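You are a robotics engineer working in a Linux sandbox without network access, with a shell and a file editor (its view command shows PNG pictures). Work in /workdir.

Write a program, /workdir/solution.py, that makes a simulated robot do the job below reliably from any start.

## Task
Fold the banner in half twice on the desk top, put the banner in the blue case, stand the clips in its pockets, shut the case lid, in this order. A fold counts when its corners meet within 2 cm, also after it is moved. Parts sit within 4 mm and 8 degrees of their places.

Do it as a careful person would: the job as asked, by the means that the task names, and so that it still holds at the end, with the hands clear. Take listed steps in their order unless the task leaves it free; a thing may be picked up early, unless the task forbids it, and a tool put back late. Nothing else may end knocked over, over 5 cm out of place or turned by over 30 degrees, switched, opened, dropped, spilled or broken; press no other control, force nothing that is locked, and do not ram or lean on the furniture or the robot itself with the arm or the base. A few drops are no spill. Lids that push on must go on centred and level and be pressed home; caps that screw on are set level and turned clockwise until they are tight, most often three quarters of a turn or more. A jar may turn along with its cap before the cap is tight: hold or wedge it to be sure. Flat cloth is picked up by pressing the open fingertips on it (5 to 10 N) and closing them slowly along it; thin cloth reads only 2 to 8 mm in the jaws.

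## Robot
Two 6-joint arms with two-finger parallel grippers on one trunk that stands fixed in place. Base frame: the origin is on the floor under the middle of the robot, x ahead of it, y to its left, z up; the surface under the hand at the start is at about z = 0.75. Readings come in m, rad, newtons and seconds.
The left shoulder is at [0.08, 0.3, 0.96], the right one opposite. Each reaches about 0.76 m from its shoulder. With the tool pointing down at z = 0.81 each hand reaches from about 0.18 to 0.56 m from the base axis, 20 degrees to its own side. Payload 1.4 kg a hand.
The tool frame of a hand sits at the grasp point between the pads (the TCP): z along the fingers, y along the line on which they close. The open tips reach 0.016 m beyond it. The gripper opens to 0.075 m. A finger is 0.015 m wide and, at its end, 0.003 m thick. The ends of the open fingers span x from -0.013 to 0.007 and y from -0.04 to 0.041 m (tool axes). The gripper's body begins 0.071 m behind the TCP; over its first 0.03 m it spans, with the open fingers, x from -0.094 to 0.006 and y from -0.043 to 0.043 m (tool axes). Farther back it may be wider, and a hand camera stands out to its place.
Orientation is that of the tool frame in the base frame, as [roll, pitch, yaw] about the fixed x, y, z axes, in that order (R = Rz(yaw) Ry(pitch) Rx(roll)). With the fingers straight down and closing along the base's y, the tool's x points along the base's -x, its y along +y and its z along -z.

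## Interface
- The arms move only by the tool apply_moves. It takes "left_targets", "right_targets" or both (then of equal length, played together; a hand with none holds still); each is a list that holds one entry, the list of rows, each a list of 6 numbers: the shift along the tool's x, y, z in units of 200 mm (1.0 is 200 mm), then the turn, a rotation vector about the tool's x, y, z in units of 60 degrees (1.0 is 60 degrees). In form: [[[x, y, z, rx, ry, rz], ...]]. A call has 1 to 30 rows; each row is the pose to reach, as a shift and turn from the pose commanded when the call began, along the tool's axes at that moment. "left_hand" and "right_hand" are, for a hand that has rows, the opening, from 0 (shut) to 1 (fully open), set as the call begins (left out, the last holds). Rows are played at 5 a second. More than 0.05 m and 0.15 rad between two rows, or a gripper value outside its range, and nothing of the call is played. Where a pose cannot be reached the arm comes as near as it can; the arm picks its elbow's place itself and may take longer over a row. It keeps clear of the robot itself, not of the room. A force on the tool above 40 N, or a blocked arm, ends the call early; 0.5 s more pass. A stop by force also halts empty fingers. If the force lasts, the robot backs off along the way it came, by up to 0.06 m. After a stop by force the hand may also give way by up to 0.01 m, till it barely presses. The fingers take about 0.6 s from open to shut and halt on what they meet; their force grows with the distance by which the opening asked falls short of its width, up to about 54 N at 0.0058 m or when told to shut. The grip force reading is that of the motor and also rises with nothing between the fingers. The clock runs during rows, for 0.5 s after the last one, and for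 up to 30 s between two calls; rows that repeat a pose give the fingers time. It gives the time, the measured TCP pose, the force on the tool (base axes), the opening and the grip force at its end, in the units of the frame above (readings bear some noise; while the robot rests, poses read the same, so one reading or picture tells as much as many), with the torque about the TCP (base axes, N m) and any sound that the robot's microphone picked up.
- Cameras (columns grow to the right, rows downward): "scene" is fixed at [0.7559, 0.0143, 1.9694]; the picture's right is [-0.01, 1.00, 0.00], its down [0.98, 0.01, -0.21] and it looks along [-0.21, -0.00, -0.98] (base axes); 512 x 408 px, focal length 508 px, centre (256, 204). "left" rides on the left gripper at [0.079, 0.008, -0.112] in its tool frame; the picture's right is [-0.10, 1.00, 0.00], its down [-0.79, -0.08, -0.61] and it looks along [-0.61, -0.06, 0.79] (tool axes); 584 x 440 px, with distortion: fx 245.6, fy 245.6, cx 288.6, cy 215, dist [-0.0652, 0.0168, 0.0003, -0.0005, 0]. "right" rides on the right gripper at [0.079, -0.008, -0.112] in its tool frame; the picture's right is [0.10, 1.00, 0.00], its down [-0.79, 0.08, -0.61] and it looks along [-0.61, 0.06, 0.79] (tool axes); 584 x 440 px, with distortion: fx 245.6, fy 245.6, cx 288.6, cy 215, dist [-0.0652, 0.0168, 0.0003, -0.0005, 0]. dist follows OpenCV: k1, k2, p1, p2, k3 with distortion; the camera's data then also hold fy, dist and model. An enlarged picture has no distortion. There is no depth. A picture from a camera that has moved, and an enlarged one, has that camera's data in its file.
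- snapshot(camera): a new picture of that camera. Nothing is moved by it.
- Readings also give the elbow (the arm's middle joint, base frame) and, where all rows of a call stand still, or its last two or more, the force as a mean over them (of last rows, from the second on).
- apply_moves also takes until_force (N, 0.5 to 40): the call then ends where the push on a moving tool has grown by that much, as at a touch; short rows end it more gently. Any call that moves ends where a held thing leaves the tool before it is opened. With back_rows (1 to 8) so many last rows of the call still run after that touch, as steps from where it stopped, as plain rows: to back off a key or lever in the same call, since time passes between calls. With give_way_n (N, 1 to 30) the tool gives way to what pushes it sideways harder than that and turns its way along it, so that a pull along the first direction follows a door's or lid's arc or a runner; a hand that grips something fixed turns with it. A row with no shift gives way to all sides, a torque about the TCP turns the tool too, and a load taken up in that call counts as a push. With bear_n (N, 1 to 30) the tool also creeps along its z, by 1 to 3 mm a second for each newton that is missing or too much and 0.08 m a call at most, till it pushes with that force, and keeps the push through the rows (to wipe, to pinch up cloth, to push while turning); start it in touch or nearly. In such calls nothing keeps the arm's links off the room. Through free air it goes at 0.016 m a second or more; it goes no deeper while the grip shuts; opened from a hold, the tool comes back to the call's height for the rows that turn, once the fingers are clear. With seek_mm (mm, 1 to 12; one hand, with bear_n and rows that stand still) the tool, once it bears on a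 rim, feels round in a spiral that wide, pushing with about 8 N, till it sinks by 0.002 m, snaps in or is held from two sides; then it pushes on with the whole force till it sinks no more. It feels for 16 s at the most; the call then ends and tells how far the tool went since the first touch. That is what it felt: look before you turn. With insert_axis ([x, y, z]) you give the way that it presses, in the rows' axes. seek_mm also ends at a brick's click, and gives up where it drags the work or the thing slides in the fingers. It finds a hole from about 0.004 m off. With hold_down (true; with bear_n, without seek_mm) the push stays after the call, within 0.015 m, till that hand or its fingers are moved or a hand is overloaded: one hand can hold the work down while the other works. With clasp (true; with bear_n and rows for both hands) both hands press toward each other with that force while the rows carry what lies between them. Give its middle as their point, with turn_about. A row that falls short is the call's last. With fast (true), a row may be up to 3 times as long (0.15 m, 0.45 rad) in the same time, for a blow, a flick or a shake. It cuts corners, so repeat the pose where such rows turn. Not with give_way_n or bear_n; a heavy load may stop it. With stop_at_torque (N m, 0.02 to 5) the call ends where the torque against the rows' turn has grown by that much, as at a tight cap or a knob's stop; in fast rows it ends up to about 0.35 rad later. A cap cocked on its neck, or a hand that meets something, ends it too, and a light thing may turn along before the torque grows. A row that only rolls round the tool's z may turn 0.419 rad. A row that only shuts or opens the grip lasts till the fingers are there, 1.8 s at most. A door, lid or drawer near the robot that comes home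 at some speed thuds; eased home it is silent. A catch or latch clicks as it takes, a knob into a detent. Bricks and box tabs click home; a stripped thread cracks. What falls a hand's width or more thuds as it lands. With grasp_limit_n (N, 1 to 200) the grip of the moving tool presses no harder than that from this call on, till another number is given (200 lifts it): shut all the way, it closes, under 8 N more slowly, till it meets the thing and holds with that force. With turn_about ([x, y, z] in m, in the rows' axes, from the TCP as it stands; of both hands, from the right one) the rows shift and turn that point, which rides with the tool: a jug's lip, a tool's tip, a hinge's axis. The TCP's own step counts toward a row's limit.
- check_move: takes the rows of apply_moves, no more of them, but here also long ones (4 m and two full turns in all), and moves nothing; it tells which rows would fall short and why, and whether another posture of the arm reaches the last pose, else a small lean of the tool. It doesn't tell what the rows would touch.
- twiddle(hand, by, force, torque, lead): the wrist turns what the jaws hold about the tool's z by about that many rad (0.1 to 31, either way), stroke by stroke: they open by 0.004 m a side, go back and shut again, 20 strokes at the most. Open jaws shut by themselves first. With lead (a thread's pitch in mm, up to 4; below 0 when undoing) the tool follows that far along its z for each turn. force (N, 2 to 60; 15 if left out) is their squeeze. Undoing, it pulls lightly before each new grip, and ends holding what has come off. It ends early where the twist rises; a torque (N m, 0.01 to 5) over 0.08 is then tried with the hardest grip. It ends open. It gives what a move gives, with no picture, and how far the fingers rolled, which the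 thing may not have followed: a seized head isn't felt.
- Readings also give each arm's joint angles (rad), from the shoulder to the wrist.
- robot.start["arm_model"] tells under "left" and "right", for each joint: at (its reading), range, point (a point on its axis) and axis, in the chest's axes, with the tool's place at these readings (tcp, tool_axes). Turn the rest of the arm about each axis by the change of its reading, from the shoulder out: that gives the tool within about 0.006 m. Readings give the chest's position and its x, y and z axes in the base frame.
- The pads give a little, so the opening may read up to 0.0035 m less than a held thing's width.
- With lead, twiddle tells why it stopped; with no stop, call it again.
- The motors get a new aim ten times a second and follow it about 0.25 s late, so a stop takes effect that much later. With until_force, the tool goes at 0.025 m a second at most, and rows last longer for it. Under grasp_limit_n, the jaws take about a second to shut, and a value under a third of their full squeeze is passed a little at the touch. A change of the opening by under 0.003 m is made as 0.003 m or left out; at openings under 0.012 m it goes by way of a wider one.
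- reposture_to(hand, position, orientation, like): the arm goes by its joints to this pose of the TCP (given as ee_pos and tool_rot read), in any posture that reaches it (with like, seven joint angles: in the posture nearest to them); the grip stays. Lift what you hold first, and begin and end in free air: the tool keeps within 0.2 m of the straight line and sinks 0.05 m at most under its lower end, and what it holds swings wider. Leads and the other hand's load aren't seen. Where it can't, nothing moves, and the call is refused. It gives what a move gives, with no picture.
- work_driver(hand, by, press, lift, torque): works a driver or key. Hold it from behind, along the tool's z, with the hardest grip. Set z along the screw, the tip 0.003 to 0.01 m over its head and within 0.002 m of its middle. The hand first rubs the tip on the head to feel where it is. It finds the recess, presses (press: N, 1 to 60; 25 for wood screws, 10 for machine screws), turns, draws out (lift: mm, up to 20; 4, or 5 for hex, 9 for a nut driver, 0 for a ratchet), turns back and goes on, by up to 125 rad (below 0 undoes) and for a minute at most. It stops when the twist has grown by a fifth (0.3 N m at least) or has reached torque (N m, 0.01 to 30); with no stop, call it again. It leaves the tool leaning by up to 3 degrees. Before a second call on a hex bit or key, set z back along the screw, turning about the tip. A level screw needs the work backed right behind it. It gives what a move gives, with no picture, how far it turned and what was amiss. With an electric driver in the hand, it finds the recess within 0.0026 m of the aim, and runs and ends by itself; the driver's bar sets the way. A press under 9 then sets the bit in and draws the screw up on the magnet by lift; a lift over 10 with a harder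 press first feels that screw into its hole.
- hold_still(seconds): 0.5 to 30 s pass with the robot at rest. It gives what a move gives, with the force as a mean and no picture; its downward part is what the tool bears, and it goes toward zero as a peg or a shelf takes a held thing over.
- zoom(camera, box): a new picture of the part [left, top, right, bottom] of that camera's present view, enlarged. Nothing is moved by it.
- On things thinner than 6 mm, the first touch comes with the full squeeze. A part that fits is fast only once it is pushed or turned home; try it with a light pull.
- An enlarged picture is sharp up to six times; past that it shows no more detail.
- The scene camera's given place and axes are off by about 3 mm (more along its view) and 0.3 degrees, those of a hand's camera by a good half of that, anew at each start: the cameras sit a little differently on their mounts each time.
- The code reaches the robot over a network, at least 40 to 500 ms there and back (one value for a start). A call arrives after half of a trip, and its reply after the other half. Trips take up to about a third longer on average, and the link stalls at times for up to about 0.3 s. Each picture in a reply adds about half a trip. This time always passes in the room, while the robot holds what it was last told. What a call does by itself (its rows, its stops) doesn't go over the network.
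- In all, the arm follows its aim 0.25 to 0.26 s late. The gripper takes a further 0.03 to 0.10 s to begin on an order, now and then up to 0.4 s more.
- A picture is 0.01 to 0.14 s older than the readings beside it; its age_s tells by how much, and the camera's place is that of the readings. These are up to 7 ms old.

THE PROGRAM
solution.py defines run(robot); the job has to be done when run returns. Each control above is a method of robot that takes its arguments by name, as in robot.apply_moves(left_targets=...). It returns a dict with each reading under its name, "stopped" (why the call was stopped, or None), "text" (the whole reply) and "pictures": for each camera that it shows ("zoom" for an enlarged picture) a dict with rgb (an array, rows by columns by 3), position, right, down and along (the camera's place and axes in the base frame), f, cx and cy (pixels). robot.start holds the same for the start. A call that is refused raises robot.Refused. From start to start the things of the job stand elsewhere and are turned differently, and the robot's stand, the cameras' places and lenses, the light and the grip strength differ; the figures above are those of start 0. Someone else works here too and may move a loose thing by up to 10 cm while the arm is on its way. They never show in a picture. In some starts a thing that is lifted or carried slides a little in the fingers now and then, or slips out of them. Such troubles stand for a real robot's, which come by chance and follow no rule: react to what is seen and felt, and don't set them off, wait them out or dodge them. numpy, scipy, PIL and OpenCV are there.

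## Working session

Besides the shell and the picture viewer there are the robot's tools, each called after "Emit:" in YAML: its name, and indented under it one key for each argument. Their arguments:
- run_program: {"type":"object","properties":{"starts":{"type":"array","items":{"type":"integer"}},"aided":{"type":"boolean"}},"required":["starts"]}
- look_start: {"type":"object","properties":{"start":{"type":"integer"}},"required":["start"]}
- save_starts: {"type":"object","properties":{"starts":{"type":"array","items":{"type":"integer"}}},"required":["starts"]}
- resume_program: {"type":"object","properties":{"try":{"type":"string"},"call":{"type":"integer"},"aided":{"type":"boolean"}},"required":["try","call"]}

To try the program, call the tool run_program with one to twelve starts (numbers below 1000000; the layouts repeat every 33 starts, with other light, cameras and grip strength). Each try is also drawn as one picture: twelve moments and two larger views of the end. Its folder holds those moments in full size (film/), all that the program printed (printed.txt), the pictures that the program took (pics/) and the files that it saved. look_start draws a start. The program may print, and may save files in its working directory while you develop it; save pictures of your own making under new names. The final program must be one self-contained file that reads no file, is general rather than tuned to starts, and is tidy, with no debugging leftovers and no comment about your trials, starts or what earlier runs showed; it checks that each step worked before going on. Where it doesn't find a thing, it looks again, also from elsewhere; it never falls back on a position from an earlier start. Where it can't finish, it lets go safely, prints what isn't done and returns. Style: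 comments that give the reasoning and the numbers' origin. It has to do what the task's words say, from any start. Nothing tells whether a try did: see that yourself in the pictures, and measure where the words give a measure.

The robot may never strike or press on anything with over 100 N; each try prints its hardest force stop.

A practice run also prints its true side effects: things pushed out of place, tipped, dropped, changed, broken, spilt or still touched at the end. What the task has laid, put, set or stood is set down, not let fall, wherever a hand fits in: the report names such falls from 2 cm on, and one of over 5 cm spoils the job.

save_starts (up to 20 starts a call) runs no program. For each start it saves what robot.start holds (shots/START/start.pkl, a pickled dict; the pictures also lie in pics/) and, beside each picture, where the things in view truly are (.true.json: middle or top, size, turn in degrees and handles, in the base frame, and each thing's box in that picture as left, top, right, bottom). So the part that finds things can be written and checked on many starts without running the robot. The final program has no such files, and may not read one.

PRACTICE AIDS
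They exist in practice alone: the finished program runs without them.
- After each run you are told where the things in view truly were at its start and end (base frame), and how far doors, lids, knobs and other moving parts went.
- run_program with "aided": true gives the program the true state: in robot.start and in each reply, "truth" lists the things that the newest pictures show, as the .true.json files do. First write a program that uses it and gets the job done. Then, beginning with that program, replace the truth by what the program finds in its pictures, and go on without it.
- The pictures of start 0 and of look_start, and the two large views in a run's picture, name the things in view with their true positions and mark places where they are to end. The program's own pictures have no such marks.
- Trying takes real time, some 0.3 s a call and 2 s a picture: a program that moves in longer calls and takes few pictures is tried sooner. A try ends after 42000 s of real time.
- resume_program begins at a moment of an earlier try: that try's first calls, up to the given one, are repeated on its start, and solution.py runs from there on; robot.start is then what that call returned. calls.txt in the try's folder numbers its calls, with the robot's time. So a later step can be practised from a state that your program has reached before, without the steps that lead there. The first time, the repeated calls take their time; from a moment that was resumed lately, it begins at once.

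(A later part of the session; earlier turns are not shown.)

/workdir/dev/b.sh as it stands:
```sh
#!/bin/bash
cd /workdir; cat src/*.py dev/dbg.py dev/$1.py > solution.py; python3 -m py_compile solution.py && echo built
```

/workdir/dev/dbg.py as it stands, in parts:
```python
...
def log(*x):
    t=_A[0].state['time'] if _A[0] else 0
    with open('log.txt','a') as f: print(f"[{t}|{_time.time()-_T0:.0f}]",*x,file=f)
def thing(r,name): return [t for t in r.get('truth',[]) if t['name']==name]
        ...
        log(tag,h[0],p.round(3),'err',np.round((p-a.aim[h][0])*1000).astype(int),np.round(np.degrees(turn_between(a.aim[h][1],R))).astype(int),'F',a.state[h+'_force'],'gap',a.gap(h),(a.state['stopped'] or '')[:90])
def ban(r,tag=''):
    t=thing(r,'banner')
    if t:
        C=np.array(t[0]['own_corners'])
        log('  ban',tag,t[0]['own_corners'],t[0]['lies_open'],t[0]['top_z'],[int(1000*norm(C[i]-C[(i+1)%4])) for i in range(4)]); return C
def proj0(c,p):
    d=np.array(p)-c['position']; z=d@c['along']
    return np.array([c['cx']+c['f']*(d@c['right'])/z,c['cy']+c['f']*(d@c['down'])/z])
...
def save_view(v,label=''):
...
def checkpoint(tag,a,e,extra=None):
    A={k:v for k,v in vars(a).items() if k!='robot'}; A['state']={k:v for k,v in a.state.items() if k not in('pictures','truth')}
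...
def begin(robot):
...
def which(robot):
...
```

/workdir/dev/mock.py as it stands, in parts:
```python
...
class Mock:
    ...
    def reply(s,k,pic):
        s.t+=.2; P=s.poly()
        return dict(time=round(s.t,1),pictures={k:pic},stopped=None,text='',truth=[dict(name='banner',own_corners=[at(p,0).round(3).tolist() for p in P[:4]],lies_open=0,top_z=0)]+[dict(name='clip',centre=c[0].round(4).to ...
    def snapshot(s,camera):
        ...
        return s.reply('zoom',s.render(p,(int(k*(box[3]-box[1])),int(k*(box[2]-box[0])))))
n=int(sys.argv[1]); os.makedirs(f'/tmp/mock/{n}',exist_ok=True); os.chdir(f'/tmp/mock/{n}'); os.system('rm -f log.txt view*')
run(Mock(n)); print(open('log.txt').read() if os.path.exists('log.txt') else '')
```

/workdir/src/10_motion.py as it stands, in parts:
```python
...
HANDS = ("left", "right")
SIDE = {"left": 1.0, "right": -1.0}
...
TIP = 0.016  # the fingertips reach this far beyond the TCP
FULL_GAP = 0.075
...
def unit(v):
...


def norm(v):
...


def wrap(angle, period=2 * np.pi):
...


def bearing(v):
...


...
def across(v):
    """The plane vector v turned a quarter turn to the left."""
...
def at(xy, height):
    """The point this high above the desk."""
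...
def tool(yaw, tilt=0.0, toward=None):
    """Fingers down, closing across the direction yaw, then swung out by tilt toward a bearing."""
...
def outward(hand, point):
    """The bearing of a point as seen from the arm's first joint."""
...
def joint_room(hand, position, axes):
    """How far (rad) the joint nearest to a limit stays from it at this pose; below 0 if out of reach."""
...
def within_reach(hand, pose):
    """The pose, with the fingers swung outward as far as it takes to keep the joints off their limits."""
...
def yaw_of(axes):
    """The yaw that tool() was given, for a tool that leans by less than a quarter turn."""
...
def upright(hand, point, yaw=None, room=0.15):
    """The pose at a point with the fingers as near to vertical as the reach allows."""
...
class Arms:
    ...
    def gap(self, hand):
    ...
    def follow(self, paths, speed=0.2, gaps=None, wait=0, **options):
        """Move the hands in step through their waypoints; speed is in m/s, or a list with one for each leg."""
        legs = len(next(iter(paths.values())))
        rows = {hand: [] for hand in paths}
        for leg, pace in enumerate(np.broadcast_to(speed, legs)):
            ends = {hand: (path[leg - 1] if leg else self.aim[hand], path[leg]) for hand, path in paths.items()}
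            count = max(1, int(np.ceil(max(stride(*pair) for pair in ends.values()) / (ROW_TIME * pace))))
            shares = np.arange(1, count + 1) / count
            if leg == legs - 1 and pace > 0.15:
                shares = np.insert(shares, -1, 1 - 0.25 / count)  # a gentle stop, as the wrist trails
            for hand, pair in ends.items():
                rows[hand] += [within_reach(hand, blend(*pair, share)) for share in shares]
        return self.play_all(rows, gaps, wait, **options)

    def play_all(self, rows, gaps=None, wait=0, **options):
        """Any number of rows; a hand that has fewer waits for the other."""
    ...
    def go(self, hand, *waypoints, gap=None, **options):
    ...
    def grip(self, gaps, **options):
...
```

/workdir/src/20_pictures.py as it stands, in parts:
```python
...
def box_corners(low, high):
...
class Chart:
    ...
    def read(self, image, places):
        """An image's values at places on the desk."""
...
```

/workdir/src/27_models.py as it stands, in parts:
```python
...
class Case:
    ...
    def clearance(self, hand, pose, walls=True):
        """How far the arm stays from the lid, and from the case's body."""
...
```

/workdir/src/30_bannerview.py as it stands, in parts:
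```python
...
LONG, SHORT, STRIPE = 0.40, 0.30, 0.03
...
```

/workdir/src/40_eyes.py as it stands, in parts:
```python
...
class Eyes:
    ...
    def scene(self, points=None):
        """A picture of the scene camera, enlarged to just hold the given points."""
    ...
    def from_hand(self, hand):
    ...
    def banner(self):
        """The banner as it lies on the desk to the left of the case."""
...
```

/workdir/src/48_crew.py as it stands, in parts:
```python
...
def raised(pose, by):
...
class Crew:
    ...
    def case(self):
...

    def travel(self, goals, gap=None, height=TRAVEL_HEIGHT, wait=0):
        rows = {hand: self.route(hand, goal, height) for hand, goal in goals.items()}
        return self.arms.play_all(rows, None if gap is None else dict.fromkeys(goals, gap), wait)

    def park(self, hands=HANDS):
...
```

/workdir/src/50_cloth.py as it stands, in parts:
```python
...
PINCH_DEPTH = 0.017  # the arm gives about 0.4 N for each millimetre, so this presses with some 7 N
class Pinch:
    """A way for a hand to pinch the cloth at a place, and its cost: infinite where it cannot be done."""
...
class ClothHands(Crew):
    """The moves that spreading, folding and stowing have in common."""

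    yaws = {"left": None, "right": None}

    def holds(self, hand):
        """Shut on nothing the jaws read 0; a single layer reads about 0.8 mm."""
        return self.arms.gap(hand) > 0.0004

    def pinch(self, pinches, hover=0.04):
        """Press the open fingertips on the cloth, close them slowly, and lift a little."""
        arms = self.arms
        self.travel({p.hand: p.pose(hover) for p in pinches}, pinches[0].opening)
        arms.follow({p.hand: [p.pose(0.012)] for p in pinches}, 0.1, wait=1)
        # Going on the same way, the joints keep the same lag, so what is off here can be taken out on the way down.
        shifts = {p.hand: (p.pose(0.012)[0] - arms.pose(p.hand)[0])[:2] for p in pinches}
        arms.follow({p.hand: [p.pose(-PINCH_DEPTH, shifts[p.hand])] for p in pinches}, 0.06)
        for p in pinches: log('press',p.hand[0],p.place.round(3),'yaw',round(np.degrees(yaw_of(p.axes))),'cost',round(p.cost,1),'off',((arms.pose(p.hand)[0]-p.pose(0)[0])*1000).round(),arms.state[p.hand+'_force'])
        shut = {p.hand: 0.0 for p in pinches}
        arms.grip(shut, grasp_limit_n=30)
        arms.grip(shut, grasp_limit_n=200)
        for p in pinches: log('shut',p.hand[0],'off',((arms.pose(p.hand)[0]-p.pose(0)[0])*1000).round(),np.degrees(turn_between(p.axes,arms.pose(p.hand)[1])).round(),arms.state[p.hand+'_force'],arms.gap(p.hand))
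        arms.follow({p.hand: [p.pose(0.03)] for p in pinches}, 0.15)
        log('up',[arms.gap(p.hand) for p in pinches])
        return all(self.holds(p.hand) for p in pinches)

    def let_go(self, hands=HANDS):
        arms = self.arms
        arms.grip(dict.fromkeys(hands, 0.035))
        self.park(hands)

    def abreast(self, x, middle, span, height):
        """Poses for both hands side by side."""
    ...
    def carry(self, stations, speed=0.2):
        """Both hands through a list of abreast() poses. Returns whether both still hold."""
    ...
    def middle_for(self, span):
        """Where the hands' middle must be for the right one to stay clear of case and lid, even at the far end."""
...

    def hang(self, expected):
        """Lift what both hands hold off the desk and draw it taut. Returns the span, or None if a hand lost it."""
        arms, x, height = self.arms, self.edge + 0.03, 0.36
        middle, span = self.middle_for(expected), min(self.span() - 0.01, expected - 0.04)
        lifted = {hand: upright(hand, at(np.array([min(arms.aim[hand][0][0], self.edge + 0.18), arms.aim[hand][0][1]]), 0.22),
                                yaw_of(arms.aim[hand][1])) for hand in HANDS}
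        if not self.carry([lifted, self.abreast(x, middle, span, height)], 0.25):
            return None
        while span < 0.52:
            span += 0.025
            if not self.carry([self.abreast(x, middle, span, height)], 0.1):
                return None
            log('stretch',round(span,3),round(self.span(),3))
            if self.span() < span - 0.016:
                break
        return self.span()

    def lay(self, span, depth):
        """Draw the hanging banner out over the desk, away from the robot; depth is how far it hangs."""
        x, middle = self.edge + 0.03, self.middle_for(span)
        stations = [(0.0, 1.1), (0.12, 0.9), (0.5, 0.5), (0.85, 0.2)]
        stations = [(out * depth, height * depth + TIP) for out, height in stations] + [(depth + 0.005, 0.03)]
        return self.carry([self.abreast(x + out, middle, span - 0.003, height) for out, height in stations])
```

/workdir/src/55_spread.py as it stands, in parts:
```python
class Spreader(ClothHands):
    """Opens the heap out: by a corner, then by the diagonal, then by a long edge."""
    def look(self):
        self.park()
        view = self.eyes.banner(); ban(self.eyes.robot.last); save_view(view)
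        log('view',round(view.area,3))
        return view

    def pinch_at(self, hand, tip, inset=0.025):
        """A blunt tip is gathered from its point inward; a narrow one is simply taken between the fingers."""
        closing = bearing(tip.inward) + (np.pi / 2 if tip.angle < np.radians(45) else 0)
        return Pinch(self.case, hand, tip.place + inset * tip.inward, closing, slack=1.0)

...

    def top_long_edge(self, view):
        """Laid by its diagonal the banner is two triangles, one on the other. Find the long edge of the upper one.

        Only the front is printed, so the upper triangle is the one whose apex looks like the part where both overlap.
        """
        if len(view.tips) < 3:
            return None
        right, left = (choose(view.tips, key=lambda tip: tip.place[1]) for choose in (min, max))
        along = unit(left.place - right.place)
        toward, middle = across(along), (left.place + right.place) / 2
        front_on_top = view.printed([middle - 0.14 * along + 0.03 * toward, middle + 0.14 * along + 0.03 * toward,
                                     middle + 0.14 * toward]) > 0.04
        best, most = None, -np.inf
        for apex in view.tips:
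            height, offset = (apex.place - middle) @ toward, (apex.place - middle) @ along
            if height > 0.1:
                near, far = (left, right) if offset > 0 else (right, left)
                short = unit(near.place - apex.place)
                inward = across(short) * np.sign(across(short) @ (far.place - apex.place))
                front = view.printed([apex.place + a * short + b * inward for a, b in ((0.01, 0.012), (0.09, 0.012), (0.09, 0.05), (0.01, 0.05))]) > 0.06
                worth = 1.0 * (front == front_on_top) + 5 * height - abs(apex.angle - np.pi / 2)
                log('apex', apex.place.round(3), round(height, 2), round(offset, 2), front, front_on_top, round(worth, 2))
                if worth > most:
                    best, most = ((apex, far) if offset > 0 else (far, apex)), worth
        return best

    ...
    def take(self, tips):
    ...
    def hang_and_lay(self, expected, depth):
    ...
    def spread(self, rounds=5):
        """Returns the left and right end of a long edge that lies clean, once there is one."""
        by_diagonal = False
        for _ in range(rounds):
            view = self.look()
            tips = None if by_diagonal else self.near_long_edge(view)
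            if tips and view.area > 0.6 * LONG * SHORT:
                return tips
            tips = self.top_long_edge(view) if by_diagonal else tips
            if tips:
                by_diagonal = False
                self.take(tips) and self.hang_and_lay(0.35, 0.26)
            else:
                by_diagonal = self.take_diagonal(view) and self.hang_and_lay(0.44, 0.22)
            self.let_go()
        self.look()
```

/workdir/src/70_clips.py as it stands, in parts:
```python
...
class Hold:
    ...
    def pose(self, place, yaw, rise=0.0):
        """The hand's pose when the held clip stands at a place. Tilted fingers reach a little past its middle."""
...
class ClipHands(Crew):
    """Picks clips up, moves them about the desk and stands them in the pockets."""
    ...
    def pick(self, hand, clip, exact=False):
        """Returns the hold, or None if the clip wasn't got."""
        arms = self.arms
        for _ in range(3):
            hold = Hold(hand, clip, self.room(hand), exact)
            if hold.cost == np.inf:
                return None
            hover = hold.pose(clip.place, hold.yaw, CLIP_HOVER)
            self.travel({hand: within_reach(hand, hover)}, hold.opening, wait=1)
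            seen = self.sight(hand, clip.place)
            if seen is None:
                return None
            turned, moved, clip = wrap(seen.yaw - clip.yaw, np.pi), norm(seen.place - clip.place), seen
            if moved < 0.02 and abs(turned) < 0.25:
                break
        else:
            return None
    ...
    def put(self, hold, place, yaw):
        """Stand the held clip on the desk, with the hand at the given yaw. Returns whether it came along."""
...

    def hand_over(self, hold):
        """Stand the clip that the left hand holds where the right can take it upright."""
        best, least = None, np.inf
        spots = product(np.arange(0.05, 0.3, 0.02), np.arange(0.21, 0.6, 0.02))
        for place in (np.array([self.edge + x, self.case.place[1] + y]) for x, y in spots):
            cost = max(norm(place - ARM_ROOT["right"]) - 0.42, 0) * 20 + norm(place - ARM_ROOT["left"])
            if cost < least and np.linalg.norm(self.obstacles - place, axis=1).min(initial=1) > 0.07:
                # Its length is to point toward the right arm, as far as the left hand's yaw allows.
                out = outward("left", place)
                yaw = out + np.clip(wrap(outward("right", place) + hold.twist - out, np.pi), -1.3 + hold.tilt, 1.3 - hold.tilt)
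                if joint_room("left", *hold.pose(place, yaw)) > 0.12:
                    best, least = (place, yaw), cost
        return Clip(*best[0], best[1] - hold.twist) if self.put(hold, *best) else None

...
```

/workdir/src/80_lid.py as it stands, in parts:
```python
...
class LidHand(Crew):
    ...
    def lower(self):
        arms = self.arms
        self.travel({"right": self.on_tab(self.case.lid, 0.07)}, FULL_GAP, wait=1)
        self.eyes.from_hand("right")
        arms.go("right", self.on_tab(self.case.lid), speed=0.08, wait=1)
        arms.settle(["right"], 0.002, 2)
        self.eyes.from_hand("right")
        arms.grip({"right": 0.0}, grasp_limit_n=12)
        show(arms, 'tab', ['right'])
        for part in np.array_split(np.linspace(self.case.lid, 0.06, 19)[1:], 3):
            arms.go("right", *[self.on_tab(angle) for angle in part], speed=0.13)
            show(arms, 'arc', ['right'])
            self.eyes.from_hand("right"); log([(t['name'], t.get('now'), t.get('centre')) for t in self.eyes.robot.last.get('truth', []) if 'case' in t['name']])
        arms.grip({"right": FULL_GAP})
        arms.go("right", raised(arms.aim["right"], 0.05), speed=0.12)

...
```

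```bash
cd /workdir; python3 - <<'P'
import re
s=open('src/50_cloth.py').read()
a=s.index('    def pinch(self'); b=s.index('    def let_go')
s=s[:a]+'''    def pinch(self, pinches, hover=0.04):
        """Press the open fingertips on the cloth, close them slowly, and lift a little."""
        arms = self.arms
        self.travel({p.hand: p.pose(hover) for p in pinches}, {p.hand: p.opening for p in pinches})
        arms.follow({p.hand: [p.pose(0.012)] for p in pinches}, 0.1, wait=1)
        # Going on the same way, the joints keep the same lag, so what is off here can be taken out on the way down.
        shifts = {p.hand: (p.pose(0.012)[0] - arms.pose(p.hand)[0])[:2] for p in pinches}
        arms.follow({p.hand: [p.pose(-PINCH_DEPTH, shifts[p.hand])] for p in pinches}, 0.06)
        before={p.hand:mm(arms.pose(p.hand)[0]-p.pose(0)[0]) for p in pinches}; self.spy('press',[p.hand for p in pinches])
        shut = {p.hand: 0.0 for p in pinches}
        arms.grip(shut, grasp_limit_n=30)
        after={p.hand:mm(arms.pose(p.hand)[0]-p.pose(0)[0]) for p in pinches}
        arms.follow({p.hand: [p.pose(0.03)] for p in pinches}, 0.15)
        for p in pinches: log('pinch',p.hand[0],mm(p.place),'yaw',round(np.degrees(yaw_of(p.axes))),before[p.hand],after[p.hand],arms.gap(p.hand))
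        self.spy('up',[p.hand for p in pinches])
        return all(self.holds(p.hand) for p in pinches)

    def spy(self,tag,hands): pass

'''+s[b:]
a=s.index('    def hang(self')
s=s[:a]+'''    def hang(self, expected):
        """Lift what both hands hold off the desk and draw it taut. Returns the span, or None if a hand lost it."""
        arms, x, height = self.arms, self.hang_x, 0.34
        slant = bearing(arms.aim["left"][0] - arms.aim["right"][0]) - np.pi / 2
        self.yaws = {hand: yaw_of(arms.aim[hand][1]) - slant for hand in HANDS}
        middle, span = self.middle_for(expected), min(self.span() - 0.01, expected - 0.04)
        lifted = {hand: upright(hand, at(np.array([min(arms.aim[hand][0][0], self.edge + 0.18), arms.aim[hand][0][1]]), 0.22),
                                yaw_of(arms.aim[hand][1])) for hand in HANDS}
        if not self.carry([lifted, self.abreast(x, middle, span, height)], 0.25):
            return None
        while span < 0.52:
            span += 0.025
            if not self.carry([self.abreast(x, middle, span, height)], 0.1):
                return None
            if self.span() < span - 0.016:
                break
        taut = self.span()
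        log('taut',mm(taut),mm(span)); hung(self,'hang')
        self.shake({hand: arms.aim[hand] for hand in HANDS}, {hand: np.array([0.05, -0.015 * SIDE[hand], -0.03]) for hand in HANDS})
        hung(self,'shaken'); self.eyes.from_hand('left')
        return taut

    def shake(self, poses, swing):
        rows = {hand: [within_reach(hand, (point + swing[hand] * share, axes)) for share in (1, 1, 0, 0, 1, 1, 0, 0, 1, 0)]
                for hand, (point, axes) in poses.items()}
        self.arms.play_all(rows, wait=6)

    @property
    def hang_x(self):
        return self.edge - 0.045 if self.over_edge else self.edge + 0.005

    def lay(self, span, depth, last=0.015):
        """Draw the hanging banner out over the desk, away from the robot; depth is how far it hangs."""
        x, middle, far = self.hang_x, self.middle_for(span), self.edge + 0.3
        stations = [(x, depth + 0.035), (x + 0.11, depth - 0.03)]
        if self.over_edge:
            stations = [(x, depth - 0.05), (x + 0.14, depth - 0.07)]
        stations += [(far - 0.04, max(0.07, last + 0.02)), (far, last)]
        return self.carry([self.abreast(out, middle, span - 0.005, height + TIP) for out, height in stations], 0.17)
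'''
s=s.replace('yaws = {"left": None, "right": None}','yaws = {"left": None, "right": None}\n    over_edge = False')
open('src/50_cloth.py','w').write(s)
s=open('src/48_crew.py').read()
s=s.replace('def travel(self, goals, gap=None,','def travel(self, goals, gaps=None,').replace('None if gap is None else dict.fromkeys(goals, gap), wait','gaps, wait')
open('src/48_crew.py','w').write(s)
s=open('src/70_clips.py').read()
s=s.replace('hover)}, hold.opening, wait=1)','hover)}, {hand: hold.opening}, wait=1)')
s=s.replace('''    def hand_over(self''','''    def clear_lane(self, outline):
        """Move the clips that stand where the banner has to be spread to the bare desk farther left."""
        side = self.eyes.first_case.place[1]
        moved = False
        for _ in range(6):
            self.park()
            clips = self.eyes.clips()
            inside = [clip for clip in clips if clip.place[0] < self.edge + 0.38 and clip.place[1] < side + 0.72]
            if not inside:
                break
            clip = max(inside, key=lambda clip: clip.place[1])
            others = [other for other in clips if other is not clip]
            self.obstacles = np.vstack([outline] + [other.corners()[:, :2] for other in others])
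            hold = self.pick("left", clip)
            if hold:
                spots = [np.array([self.edge + x, side + y]) for y in (0.79, 0.87) for x in np.arange(0.06, 0.34, 0.02)]
                free = [spot for spot in spots if all(norm(spot - other.place) > 0.075 for other in others)]
                spot = min(free, key=lambda spot: norm(spot - [self.edge + 0.1, side + 0.6]))
                self.put(hold, spot, outward("left", spot))
                moved = True
        return moved

    def hand_over(self''')
open('src/70_clips.py','w').write(s)
s=open('src/80_lid.py').read()
s=s.replace('0.07)}, FULL_GAP, wait=1)','0.07)}, {"right": FULL_GAP}, wait=1)')
open('src/80_lid.py','w').write(s)
s=open('src/55_spread.py').read()
a=s.index('    def pinch_at'); b=s.index('    def top_long_edge')
s=s[:a]+'''    def pinch_at(self, hand, tip, inset=0.029):
        """A blunt tip is gathered from its point inward; a narrow one is simply taken between the fingers."""
        if tip.angle < np.radians(50):
            return Pinch(self.case, hand, tip.place + 0.013 * tip.inward, bearing(tip.inward) + np.pi / 2, 0.6, 0.036)
        return Pinch(self.case, hand, tip.place + inset * tip.inward, bearing(tip.inward), slack=1.0)

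    def take_diagonal(self, view):
        """Hung by a corner, the banner's lowest point is the opposite one: lay that down and take it too."""
        arms = self.arms
        choices = [(self.pinch_at("left", tip), tip) for tip in view.tips]
        pinch, tip = min(choices, key=lambda c: 0.3 * c[0].cost + c[1].angle - 5 * norm(c[1].place - view.middle))
        if pinch.cost == np.inf or not self.pinch([pinch]):
            return False
        x, y = self.edge + 0.12, max(self.case.place[1] + 0.22, -0.15)
        path = [(pinch.place, 0.3), ((x, y), 0.53), ((x, y + 0.1), 0.44), ((x, y + 0.3), 0.28), ((x, y + 0.44), 0.2)]
        path = [upright("left", at(*station)) for station in path]
        arms.go("left", *path[:2], speed=0.3, wait=2); hung(self,'single')
        self.shake({"left": path[1]}, {"left": np.array([0.0, 0.05, -0.06])}); hung(self,'shaken')
        arms.go("left", *path[2:], speed=0.3)
        if not self.holds("left"):
            return False
        view = self.eyes.banner(); save_view(view)
        if not view.tips:
            return False
        tail = max(view.tips, key=lambda tip: norm(tip.place - arms.aim["left"][0][:2]))
        log('tail', mm(tail.place), mm(norm(at(tail.place, 0) - arms.pose("left")[0]))); ban(self.eyes.robot.last)
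        pinch = self.pinch_at("right", tail)
        return pinch.cost < np.inf and self.pinch([pinch])

'''+s[b:]
s=s.replace("        log('view',round(view.area,3))\n","").replace("self.hang_and_lay(0.35, 0.26)","self.hang_and_lay(0.35, 0.265)").replace("self.hang_and_lay(0.44, 0.22)","self.hang_and_lay(0.44, 0.235)")
s=re.sub(r" +log\('apex'.*\n","",s)
s=s.replace("if tips and view.area > 0.6 * LONG * SHORT:","if tips and view.area > 0.6 * LONG * SHORT and all(abs(tip.angle - np.pi / 2) < 0.35 for tip in tips):")
s=s.replace("            if tips:\n                by_diagonal = False","            log('ROUND', 'edge' if tips else 'diagonal', by_diagonal)\n            if tips:\n                by_diagonal = False")
open('src/55_spread.py','w').write(s)
s=open('dev/dbg.py').read()
a=s.index('def ban('); b=s.index('def proj0')
s=s[:a]+'''def mm(v): return str(np.round(np.asarray(v)*1000).astype(int).tolist()).replace(' ','')
def corners(r):
    t=thing(r,'banner')
    return np.array(t[0]['own_corners']) if t else None
def ban(r,tag=''):
    t=thing(r,'banner')
    if t:
        C=np.array(t[0]['own_corners'])
        log('  ban',tag,mm(C-[0,0,.75]),t[0].get('lies_open'),mm(t[0]['top_z']-.75),mm([norm(C[i]-C[(i+1)%4]) for i in range(4)])); return C
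def hung(s,tag):
    s.eyes.robot.snapshot(camera='scene'); C=corners(s.eyes.robot.last)
    if C is not None: log('  ',tag,'corners-left',mm((C-s.arms.pose('left')[0])/10))
'''+s[b:]
open('dev/dbg.py','w').write(s)
P
cat > dev/e11.py <<'E'
def truth(s,tag,view=True):
    v=s.eyes.banner()
    if view: save_view(v,tag)
    return ban(s.eyes.robot.last,tag)
def fold1(a,e,s,tips):
    if not s.take(tips): return
    span=s.hang(0.35)
    if span is None: return
    s.lay(span,0.265,0.09); C=truth(s,'laid'); checkpoint('laid',a,e,(s.yaws,span))
    if C is None: return
    for h in HANDS: e.from_hand(h)
    near=sorted(sorted(C,key=lambda c:c[2]+c[0])[:2],key=lambda c:-c[1]); along=unit(near[0]-near[1])[:2]; back=-across(along)
    mid=(near[0]+near[1])[:2]/2
    def st(out,h):
        r={}
        for k in HANDS:
            xy=mid+out*back+SIDE[k]*along*(span-0.008)/2; R=upright(k,at(xy,h+TIP),s.yaws[k])[1]; r[k]=(at(xy,h)-TIP*R[:,2],R)
        return r
    s.carry([st(.15,.09),st(.10,.075),st(.065,.05)],0.1)
    for h in HANDS: e.from_hand(h)
    s.carry([st(.04,.025),st(.032,.008)],0.05)
    for h in HANDS: e.from_hand(h); p,R=a.pose(h); log('tips',h[0],mm(p+TIP*R[:,2]-[0,0,.75]))
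    ban(e.robot.last,'down')
    a.grip(dict.fromkeys(HANDS,0.05))
    a.follow({h:[raised(a.aim[h],0.05)] for h in HANDS},0.1)
    for h in HANDS: e.from_hand(h)
    s.park(); C=truth(s,'fold1'); checkpoint('fold1',a,e)
    log('FOLD1',mm(C[0]-C[1]),mm(C[3]-C[2]))
    return max(norm(C[0]-C[1]),norm(C[3]-C[2]))<0.06
def tips_pose(hand,xy,h,yaw,tilt):
    R=tool(yaw,tilt); return at(xy,h)-TIP*R[:,2],R
def fold2(a,e,s,rot):
    C=truth(s,'',False); L,Rr=sorted([(C[0]+C[1])[:2]/2,(C[2]+C[3])[:2]/2],key=lambda c:-c[1])
    along=unit(L-Rr); back=-across(along)
    place=L+0.055*back-0.013*along; goal=Rr+0.055*back+0.013*along
    best=None
    for hand in HANDS:
        for yaw in (bearing(along),bearing(-along)):
            sg=1 if yaw>0 else -1
            if max(abs(wrap(yaw-outward(hand,p))) for p in (place,goal))>1.95: continue
            t1=[t for t in np.arange(rot,-0.62,-0.1) if all(joint_room(hand,*tips_pose(hand,place,h,yaw,-sg*t))>0.1 for h in(-.015,.05))]
            t2=[t for t in np.arange(rot,-0.62,-0.1) if all(joint_room(hand,*tips_pose(hand,goal,h,yaw,sg*t))>0.1 and s.case.clearance(hand,tips_pose(hand,goal,h,yaw,sg*t))>0.012 for h in(.005,.05))]
            if t1 and t2 and (best is None or t1[0]+t2[0]>best[0]): best=(t1[0]+t2[0],hand,yaw,-sg*t1[0],sg*t2[0])
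    log('fold2',best)
    if not best: return
    _,hand,yaw,t1,t2=best
    p=Pinch(s.case,hand,place,0); p.axes=tool(yaw,t1)
    s.spy=lambda tag,hands:[e.from_hand(h) for h in hands]
    if not s.pinch([p]): return
    ban(e.robot.last,'lifted')
    def st(u): return within_reach(hand,tips_pose(hand,place+(goal-place)*(1-np.cos(u))/2,0.014+0.12*np.sin(u)**0.8,yaw,t1+(t2-t1)*u/np.pi))
    a.go(hand,*[st(u) for u in np.radians([20,45,70,90,110,135,150])],speed=0.12); e.from_hand(hand)
    a.go(hand,*[st(u) for u in np.radians([165,179.9])],speed=0.05); e.from_hand(hand); ban(e.robot.last,'down')
    a.grip({hand:0.05}); a.go(hand,(a.aim[hand][0]-0.05*a.aim[hand][1][:,2],a.aim[hand][1]),speed=0.1); e.from_hand(hand)
    s.park(); C=truth(s,'fold2'); checkpoint('fold2',a,e); log('FOLD2',mm(C-C.mean(0)))
    return np.linalg.norm(C-C.mean(0),axis=1).max()<0.06
def stow(a,e,s,scoop):
    C=truth(s,'',False); v=e.banner(); c=np.array([C[:,0].min(),C[:,1].max()])
    P=v.line; box=cv2.boxPoints(cv2.minAreaRect(P.astype(np.float32))); d=[unit(box[1]-box[0]),unit(box[2]-box[1])]; along=max(d,key=lambda u:abs(u[1])); along=along*np.sign(along[1]); back=-across(along)
    if scoop: p=Pinch(s.case,'right',c+0.045*back+0.015*along,bearing(along),0.3,0.06)
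    else: p=Pinch(s.case,'right',c+0.045*back+0.014*along,bearing(back),0.3,0.06)
    log('stow',scoop,p.cost)
    if p.cost==np.inf or not s.pinch([p]): return
    ban(e.robot.last,'lifted')
    yaw=yaw_of(p.axes)-bearing(back)+s.case.yaw
    def st(x,y,h): return upright('right',s.case.point([x,y,h+TIP]),yaw)
    a.go('right',upright('right',at(p.place+[-0.03,0.03],0.15),yaw),upright('right',at(p.place+[-0.08,0.06],0.3),yaw),st(-0.03,0.07,0.3),speed=0.15,wait=4); e.from_hand('right'); ban(e.robot.last,'hung')
    a.go('right',st(0,0.1,0.21),st(0,0.06,0.165),st(0,-0.04,0.075),st(0,-0.08,0.018),speed=0.1); e.from_hand('right')
    a.grip({'right':0.05}); a.go('right',raised(a.aim['right'],0.08),speed=0.1); e.from_hand('right'); s.park()
    e.scene(e.case.point(box_corners([-0.15,-0.15,0],[0.15,0.15,0.05]))); C=ban(e.robot.last,'stowed'); log('STOWED',mm(C-C.mean(0)))
def main(robot):
    n=which(robot)
    a,e=begin(robot)
    c=ClipHands(a,e); c.clear_lane(e.banner().line[::5]); checkpoint('lane',a,e)
    s=Spreader(a,e); s.over_edge=n in (0,4,7,17,22)
    tips=s.spread(6)
    if tips:
        checkpoint('edge',a,e)
        fold1(a,e,s,tips) and fold2(a,e,s,0.5 if n%2 else 0.0) and stow(a,e,s,n%4<2)
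E
dev/b.sh e11; for n in 0 13 17; do python3 dev/mock.py $n | cut -c1-200 | tail -45 | grep -vE "ban|cal |corners"; done
```

```text
built
[42.3|4] pick l [0.433 0.323] yaw 83 tilt 0.0 twist 0.0 off [0.2 0.2 2.2]
[43.2|4] gap 0.024
[46.8|4] put l [0.36  0.555] off [ 1.3  0.6 -0.6] [0, 0, 0]
[50.7|4] clips [(array([0.362, 0.476]), 31, np.float64(1.0)), (array([0.362, 0.555]), 40, np.float64(1.0)), (array([0.507, 0.49 ]), 5, np.float64(0.97)), (array([0.563, 0.251]), 34, np.float64(1.0))]
[53.6|4] sight l [-0.  0.] 34 foot -0.3 1.0
[56.4|4] pick l [0.563 0.251] yaw 34 tilt 0.1 twist 0.0 off [1.2 0.1 3. ]
[57.3|4] gap 0.024
[60.9|4] put l [0.44  0.555] off [ 1.3  0.4 -0.3] [0, 0, 0]
[65.0|5] clips [(array([0.362, 0.476]), 31, np.float64(1.0)), (array([0.362, 0.555]), 40, np.float64(1.0)), (array([0.441, 0.555]), 34, np.float64(1.0)), (array([0.507, 0.49 ]), 5, np.float64(0.97))]
[65.0|5] checkpoint lane 53
[65.0|5] ROUND diagonal False
[72.7|5] pinch l [396,153] yaw -7 [0,0,-15] [0,0,-15] 0.002
[83.8|5] tail [380,-75] 466
[91.5|5] pinch r [381,-46] yaw -1 [0,0,-15] [0,0,-15] 0.002
[98.7|5] taut 524 525
[112.5|6] ROUND edge True
[121.0|6] pinch l [507,340] yaw -29 [0,0,-14] [0,0,-14] 0.002
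[121.0|6] pinch r [318,51] yaw 101 [0,0,-14] [0,0,-14] 0.002
[132.0|6] taut 533 535
[147.0|7] edge [0.3   0.277] [ 0.3   -0.125] 0.402 401 -0.68
[147.0|7] checkpoint edge 107
[155.7|7] pinch l [319,255] yaw 41 [0,0,-16] [0,0,-16] 0.002
[155.7|7] pinch r [319,-104] yaw 138 [0,0,-15] [0,0,-15] 0.002
[166.5|7] taut 532 535
[175.7|7] checkpoint laid 128
[182.1|9] tips l [334,337,10]
[182.1|9] tips r [334,-187,10]
[189.0|10] checkpoint fold1 142
[189.0|10] FOLD1 [-150,0,0] [-150,0,0]

[28.8|4] pick l [0.424 0.595] yaw -1 tilt 0.0 twist 0.0 off [ 0.3 -0.   2.8]
[29.7|4] gap 0.024
[35.7|4] put l [0.5   0.675] off [ 0.8  0.  -1.5] [0, 0, 0]
[40.0|4] clips [(array([0.508, 0.682]), 47, np.float64(0.78)), (array([0.415, 0.672]), 102, np.float64(0.97)), (array([0.466, 0.528]), 61, np.float64(0.99)), (array([0.305, 0.643]), 135, np.float64(0.
[42.5|5] sight l [-1.  0.] 62 foot -0.1 1.0
[45.3|5] pick l [0.465 0.528] yaw 62 tilt 0.0 twist 0.0 off [0.1 0.2 2.7]
[46.2|5] gap 0.024
[51.0|5] put l [0.36  0.755] off [ 0.2 -0.8 -4.4] [0, 0, 0]
[55.3|5] clips [(array([0.508, 0.682]), 47, np.float64(0.78)), (array([0.363, 0.757]), 59, np.float64(0.93)), (array([0.415, 0.672]), 102, np.float64(0.97)), (array([0.305, 0.643]), 135, np.float64(0.
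[55.3|5] checkpoint lane 42
[55.3|5] ROUND diagonal False
[62.6|5] pinch l [396,353] yaw -6 [0,0,-15] [0,0,-15] 0.002
[73.5|6] tail [380,122] 468
[82.2|6] pinch r [380,151] yaw -1 [0,0,-14] [0,0,-14] 0.002
[89.2|6] taut 523 525
[103.2|6] ROUND edge True
[112.3|6] pinch l [316,410] yaw 77 [0,0,-15] [0,0,-15] 0.002
[112.3|6] pinch r [508,109] yaw 28 [0,0,-14] [0,0,-14] 0.002
[123.1|7] taut 534 535
[137.3|7] edge [0.3   0.476] [0.3   0.075] 0.402 400 -0.61
[137.3|7] checkpoint edge 96
[146.0|7] pinch l [319,455] yaw 42 [0,0,-15] [0,0,-15] 0.002
[146.0|7] pinch r [319,96] yaw 138 [0,0,-14] [0,0,-14] 0.002
[156.6|7] taut 534 535
[165.0|8] checkpoint laid 117
[172.2|9] tips l [333,539,10]
[172.2|10] tips r [334,13,11]
[178.9|10] checkpoint fold1 131
[178.9|10] FOLD1 [-150,0,0] [-150,0,0]

[37.8|4] clips [(array([0.544, 0.289]), 135, np.float64(0.97)), (array([0.442, 0.274]), -4, np.float64(1.0)), (array([0.349, 0.289]), 149, np.float64(1.0)), (array([0.312, 0.105]), 25, np.float64(0.98
[40.7|4] sight l [-0.  0.] 25 foot -0.1 1.0
[43.5|4] pick l [0.312 0.105] yaw 25 tilt 0.0 twist 0.0 off [ 0.1 -0.1  2. ]
[44.4|4] gap 0.024
[48.2|4] put l [0.4   0.355] off [ 1.6 -0.5 -0.9] [0, 0, 0]
[52.3|4] clips [(array([0.544, 0.289]), 135, np.float64(0.97)), (array([0.442, 0.274]), -4, np.float64(1.0)), (array([0.402, 0.355]), 8, np.float64(1.0)), (array([0.349, 0.289]), 149, np.float64(1.0))
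[52.3|4] checkpoint lane 42
[52.3|5] ROUND diagonal False
[60.6|5] pinch l [396,-46] yaw -5 [0,0,-14] [0,0,-14] 0.002
[71.5|5] tail [380,-275] 599
[78.8|5] pinch r [381,-246] yaw -3 [0,0,-15] [0,0,-15] 0.002
[86.2|5] taut 523 525
[99.6|6] ROUND edge True
[108.1|6] pinch l [507,141] yaw -28 [0,0,-14] [0,0,-14] 0.002
[108.1|6] pinch r [317,-150] yaw 101 [0,0,-15] [0,0,-15] 0.002
[120.9|6] taut 534 535
[135.5|6] edge [0.3   0.076] [ 0.3   -0.325] 0.401 404 -0.46
[135.5|6] checkpoint edge 96
[143.2|6] pinch l [319,54] yaw 42 [0,0,-15] [0,0,-15] 0.002
[143.2|6] pinch r [319,-304] yaw -42 [0,0,-15] [0,0,-15] 0.002
[154.0|7] taut 534 535
[163.2|7] checkpoint laid 117
[163.2|7] MOCK near lid right 0.004 [ 0.519 -0.317  0.855]
[163.2|7] MOCK near lid right 0.002 [ 0.505 -0.331  0.855]
[163.2|7] MOCK near lid right 0.008 [ 0.491 -0.345  0.855]
[169.6|8] tips l [334,138,10]
[169.6|9] tips r [334,-388,10]
[174.9|9] checkpoint fold1 131
[174.9|9] FOLD1 [-150,0,0] [-150,0,0]
```

```bash
cd /workdir; python3 - <<'P'
s=open('dev/mock.py').read()
s=s.replace("own_corners=[at(p,0).round(3).tolist() for p in P[:4]]","own_corners=[at(p,0).round(3).tolist() for p in (P[[0,0,3,3]] if s.stage==5 else P[[0]*4] if s.stage==6 else P[:4])]")
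s=s.replace("n=int(sys.argv[1]);","_sp=ClothHands.span; ClothHands.span=lambda s:min(_sp(s),0.45 if s.arms.robot.r.stage<2 else 0.355)\nn=int(sys.argv[1]);")
open('dev/mock.py','w').write(s)
P
for n in 22 13 17 2; do python3 dev/mock.py $n | cut -c1-200 | tail -22 | grep -vE "ban|cal |corners|checkp"; done
```

```text
[187.4|9] tips l [384,348,10]
[187.4|10] tips r [384,2,11]
[194.1|10] FOLD1 [0,0,0] [0,0,0]
[194.1|10] fold2 (np.float64(0.0), 'left', -1.5707963267948966, np.float64(0.0), np.float64(-0.0))
[202.8|10] pinch l [405,362] yaw -90 [0,0,-15] [0,0,-15] 0.002
[216.5|12] FOLD2 [[0,0,0],[0,0,0],[0,0,0],[0,0,0]]
[216.5|12] stow False 0.17179660196138347
[225.4|13] pinch r [395,-11] yaw 90 [0,0,-14] [0,0,-14] 0.002
[241.5|15] STOWED [[-75,-100,0],[75,-100,0],[75,100,0],[-75,100,0]]

[115.7|6] taut 355 385
[129.5|7] edge [0.3   0.476] [0.3   0.075] 0.402 400 -0.61
[138.2|7] pinch l [319,455] yaw 42 [0,0,-15] [0,0,-15] 0.002
[138.2|7] pinch r [319,96] yaw 138 [0,0,-14] [0,0,-14] 0.002
[143.4|7] taut 355 385
[158.0|9] tips l [334,449,10]
[158.0|9] tips r [333,101,8]
[164.7|10] FOLD1 [0,0,0] [0,0,0]
[164.7|10] fold2 None

[155.4|9] tips l [334,48,10]
[155.4|9] tips r [334,-298,10]
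[161.1|10] FOLD1 [0,0,0] [0,0,0]
[161.1|10] fold2 (np.float64(0.5000000000000001), 'right', 1.5707963267948966, np.float64(-1.1102230246251565e-16), np.float64(0.5))
[169.8|10] pinch r [355,62] yaw 90 [0,0,-14] [0,0,-14] 0.002
[183.5|12] FOLD2 [[0,0,0],[0,0,0],[0,0,0],[0,0,0]]
[183.5|13] stow True 0.006896332631043833
[191.2|13] pinch r [345,-310] yaw 0 [0,0,-15] [0,0,-15] 0.002
[206.3|15] STOWED [[-75,-100,0],[75,-100,0],[75,100,0],[-75,100,0]]

[138.1|8] tips l [284,298,9]
[138.1|8] tips r [284,-47,10]
[144.8|9] FOLD1 [0,0,0] [0,0,0]
[144.8|9] fold2 (np.float64(0.0), 'left', -1.5707963267948966, np.float64(0.0), np.float64(-0.0))
[153.5|9] pinch l [305,312] yaw -90 [0,0,-16] [0,0,-16] 0.002
[167.2|10] FOLD2 [[0,0,0],[0,0,0],[0,0,0],[0,0,0]]
[167.2|11] stow False 0.15539190902864075
[176.1|11] pinch r [295,-61] yaw 90 [0,0,-15] [0,0,-15] 0.002
[192.2|14] STOWED [[-75,-100,0],[75,-100,0],[75,100,0],[-75,100,0]]
```

```bash
cd /workdir; python3 - <<'P'
s=open('dev/e11.py').read()
s=s.replace("""            if max(abs(wrap(yaw-outward(hand,p))) for p in (place,goal))>1.95: continue
""","""            over=max(abs(wrap(yaw-outward(hand,p))) for p in (place,goal))-1.9
            if over>0.45: continue
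            yaw-=sg*max(over,0)
""").replace("t1[0]+t2[0]>best[0]): best=(t1[0]+t2[0],","t1[0]+t2[0]-max(over,0)>best[0]): best=(t1[0]+t2[0]-max(over,0),")
open('dev/e11.py','w').write(s)
P
dev/b.sh e11; python3 dev/mock.py 13 | cut -c1-200 | tail -12 | grep -vE "ban|cal |corners|checkp"
```

```text
built
[185.1|14] FOLD2 [[0,0,0],[0,0,0],[0,0,0],[0,0,0]]
[185.1|15] stow True 0.18794338786471343
[194.0|16] pinch r [345,90] yaw 0 [0,0,-14] [0,0,-14] 0.002
[209.5|18] STOWED [[-75,-100,0],[75,-100,0],[75,100,0],[-75,100,0]]
```

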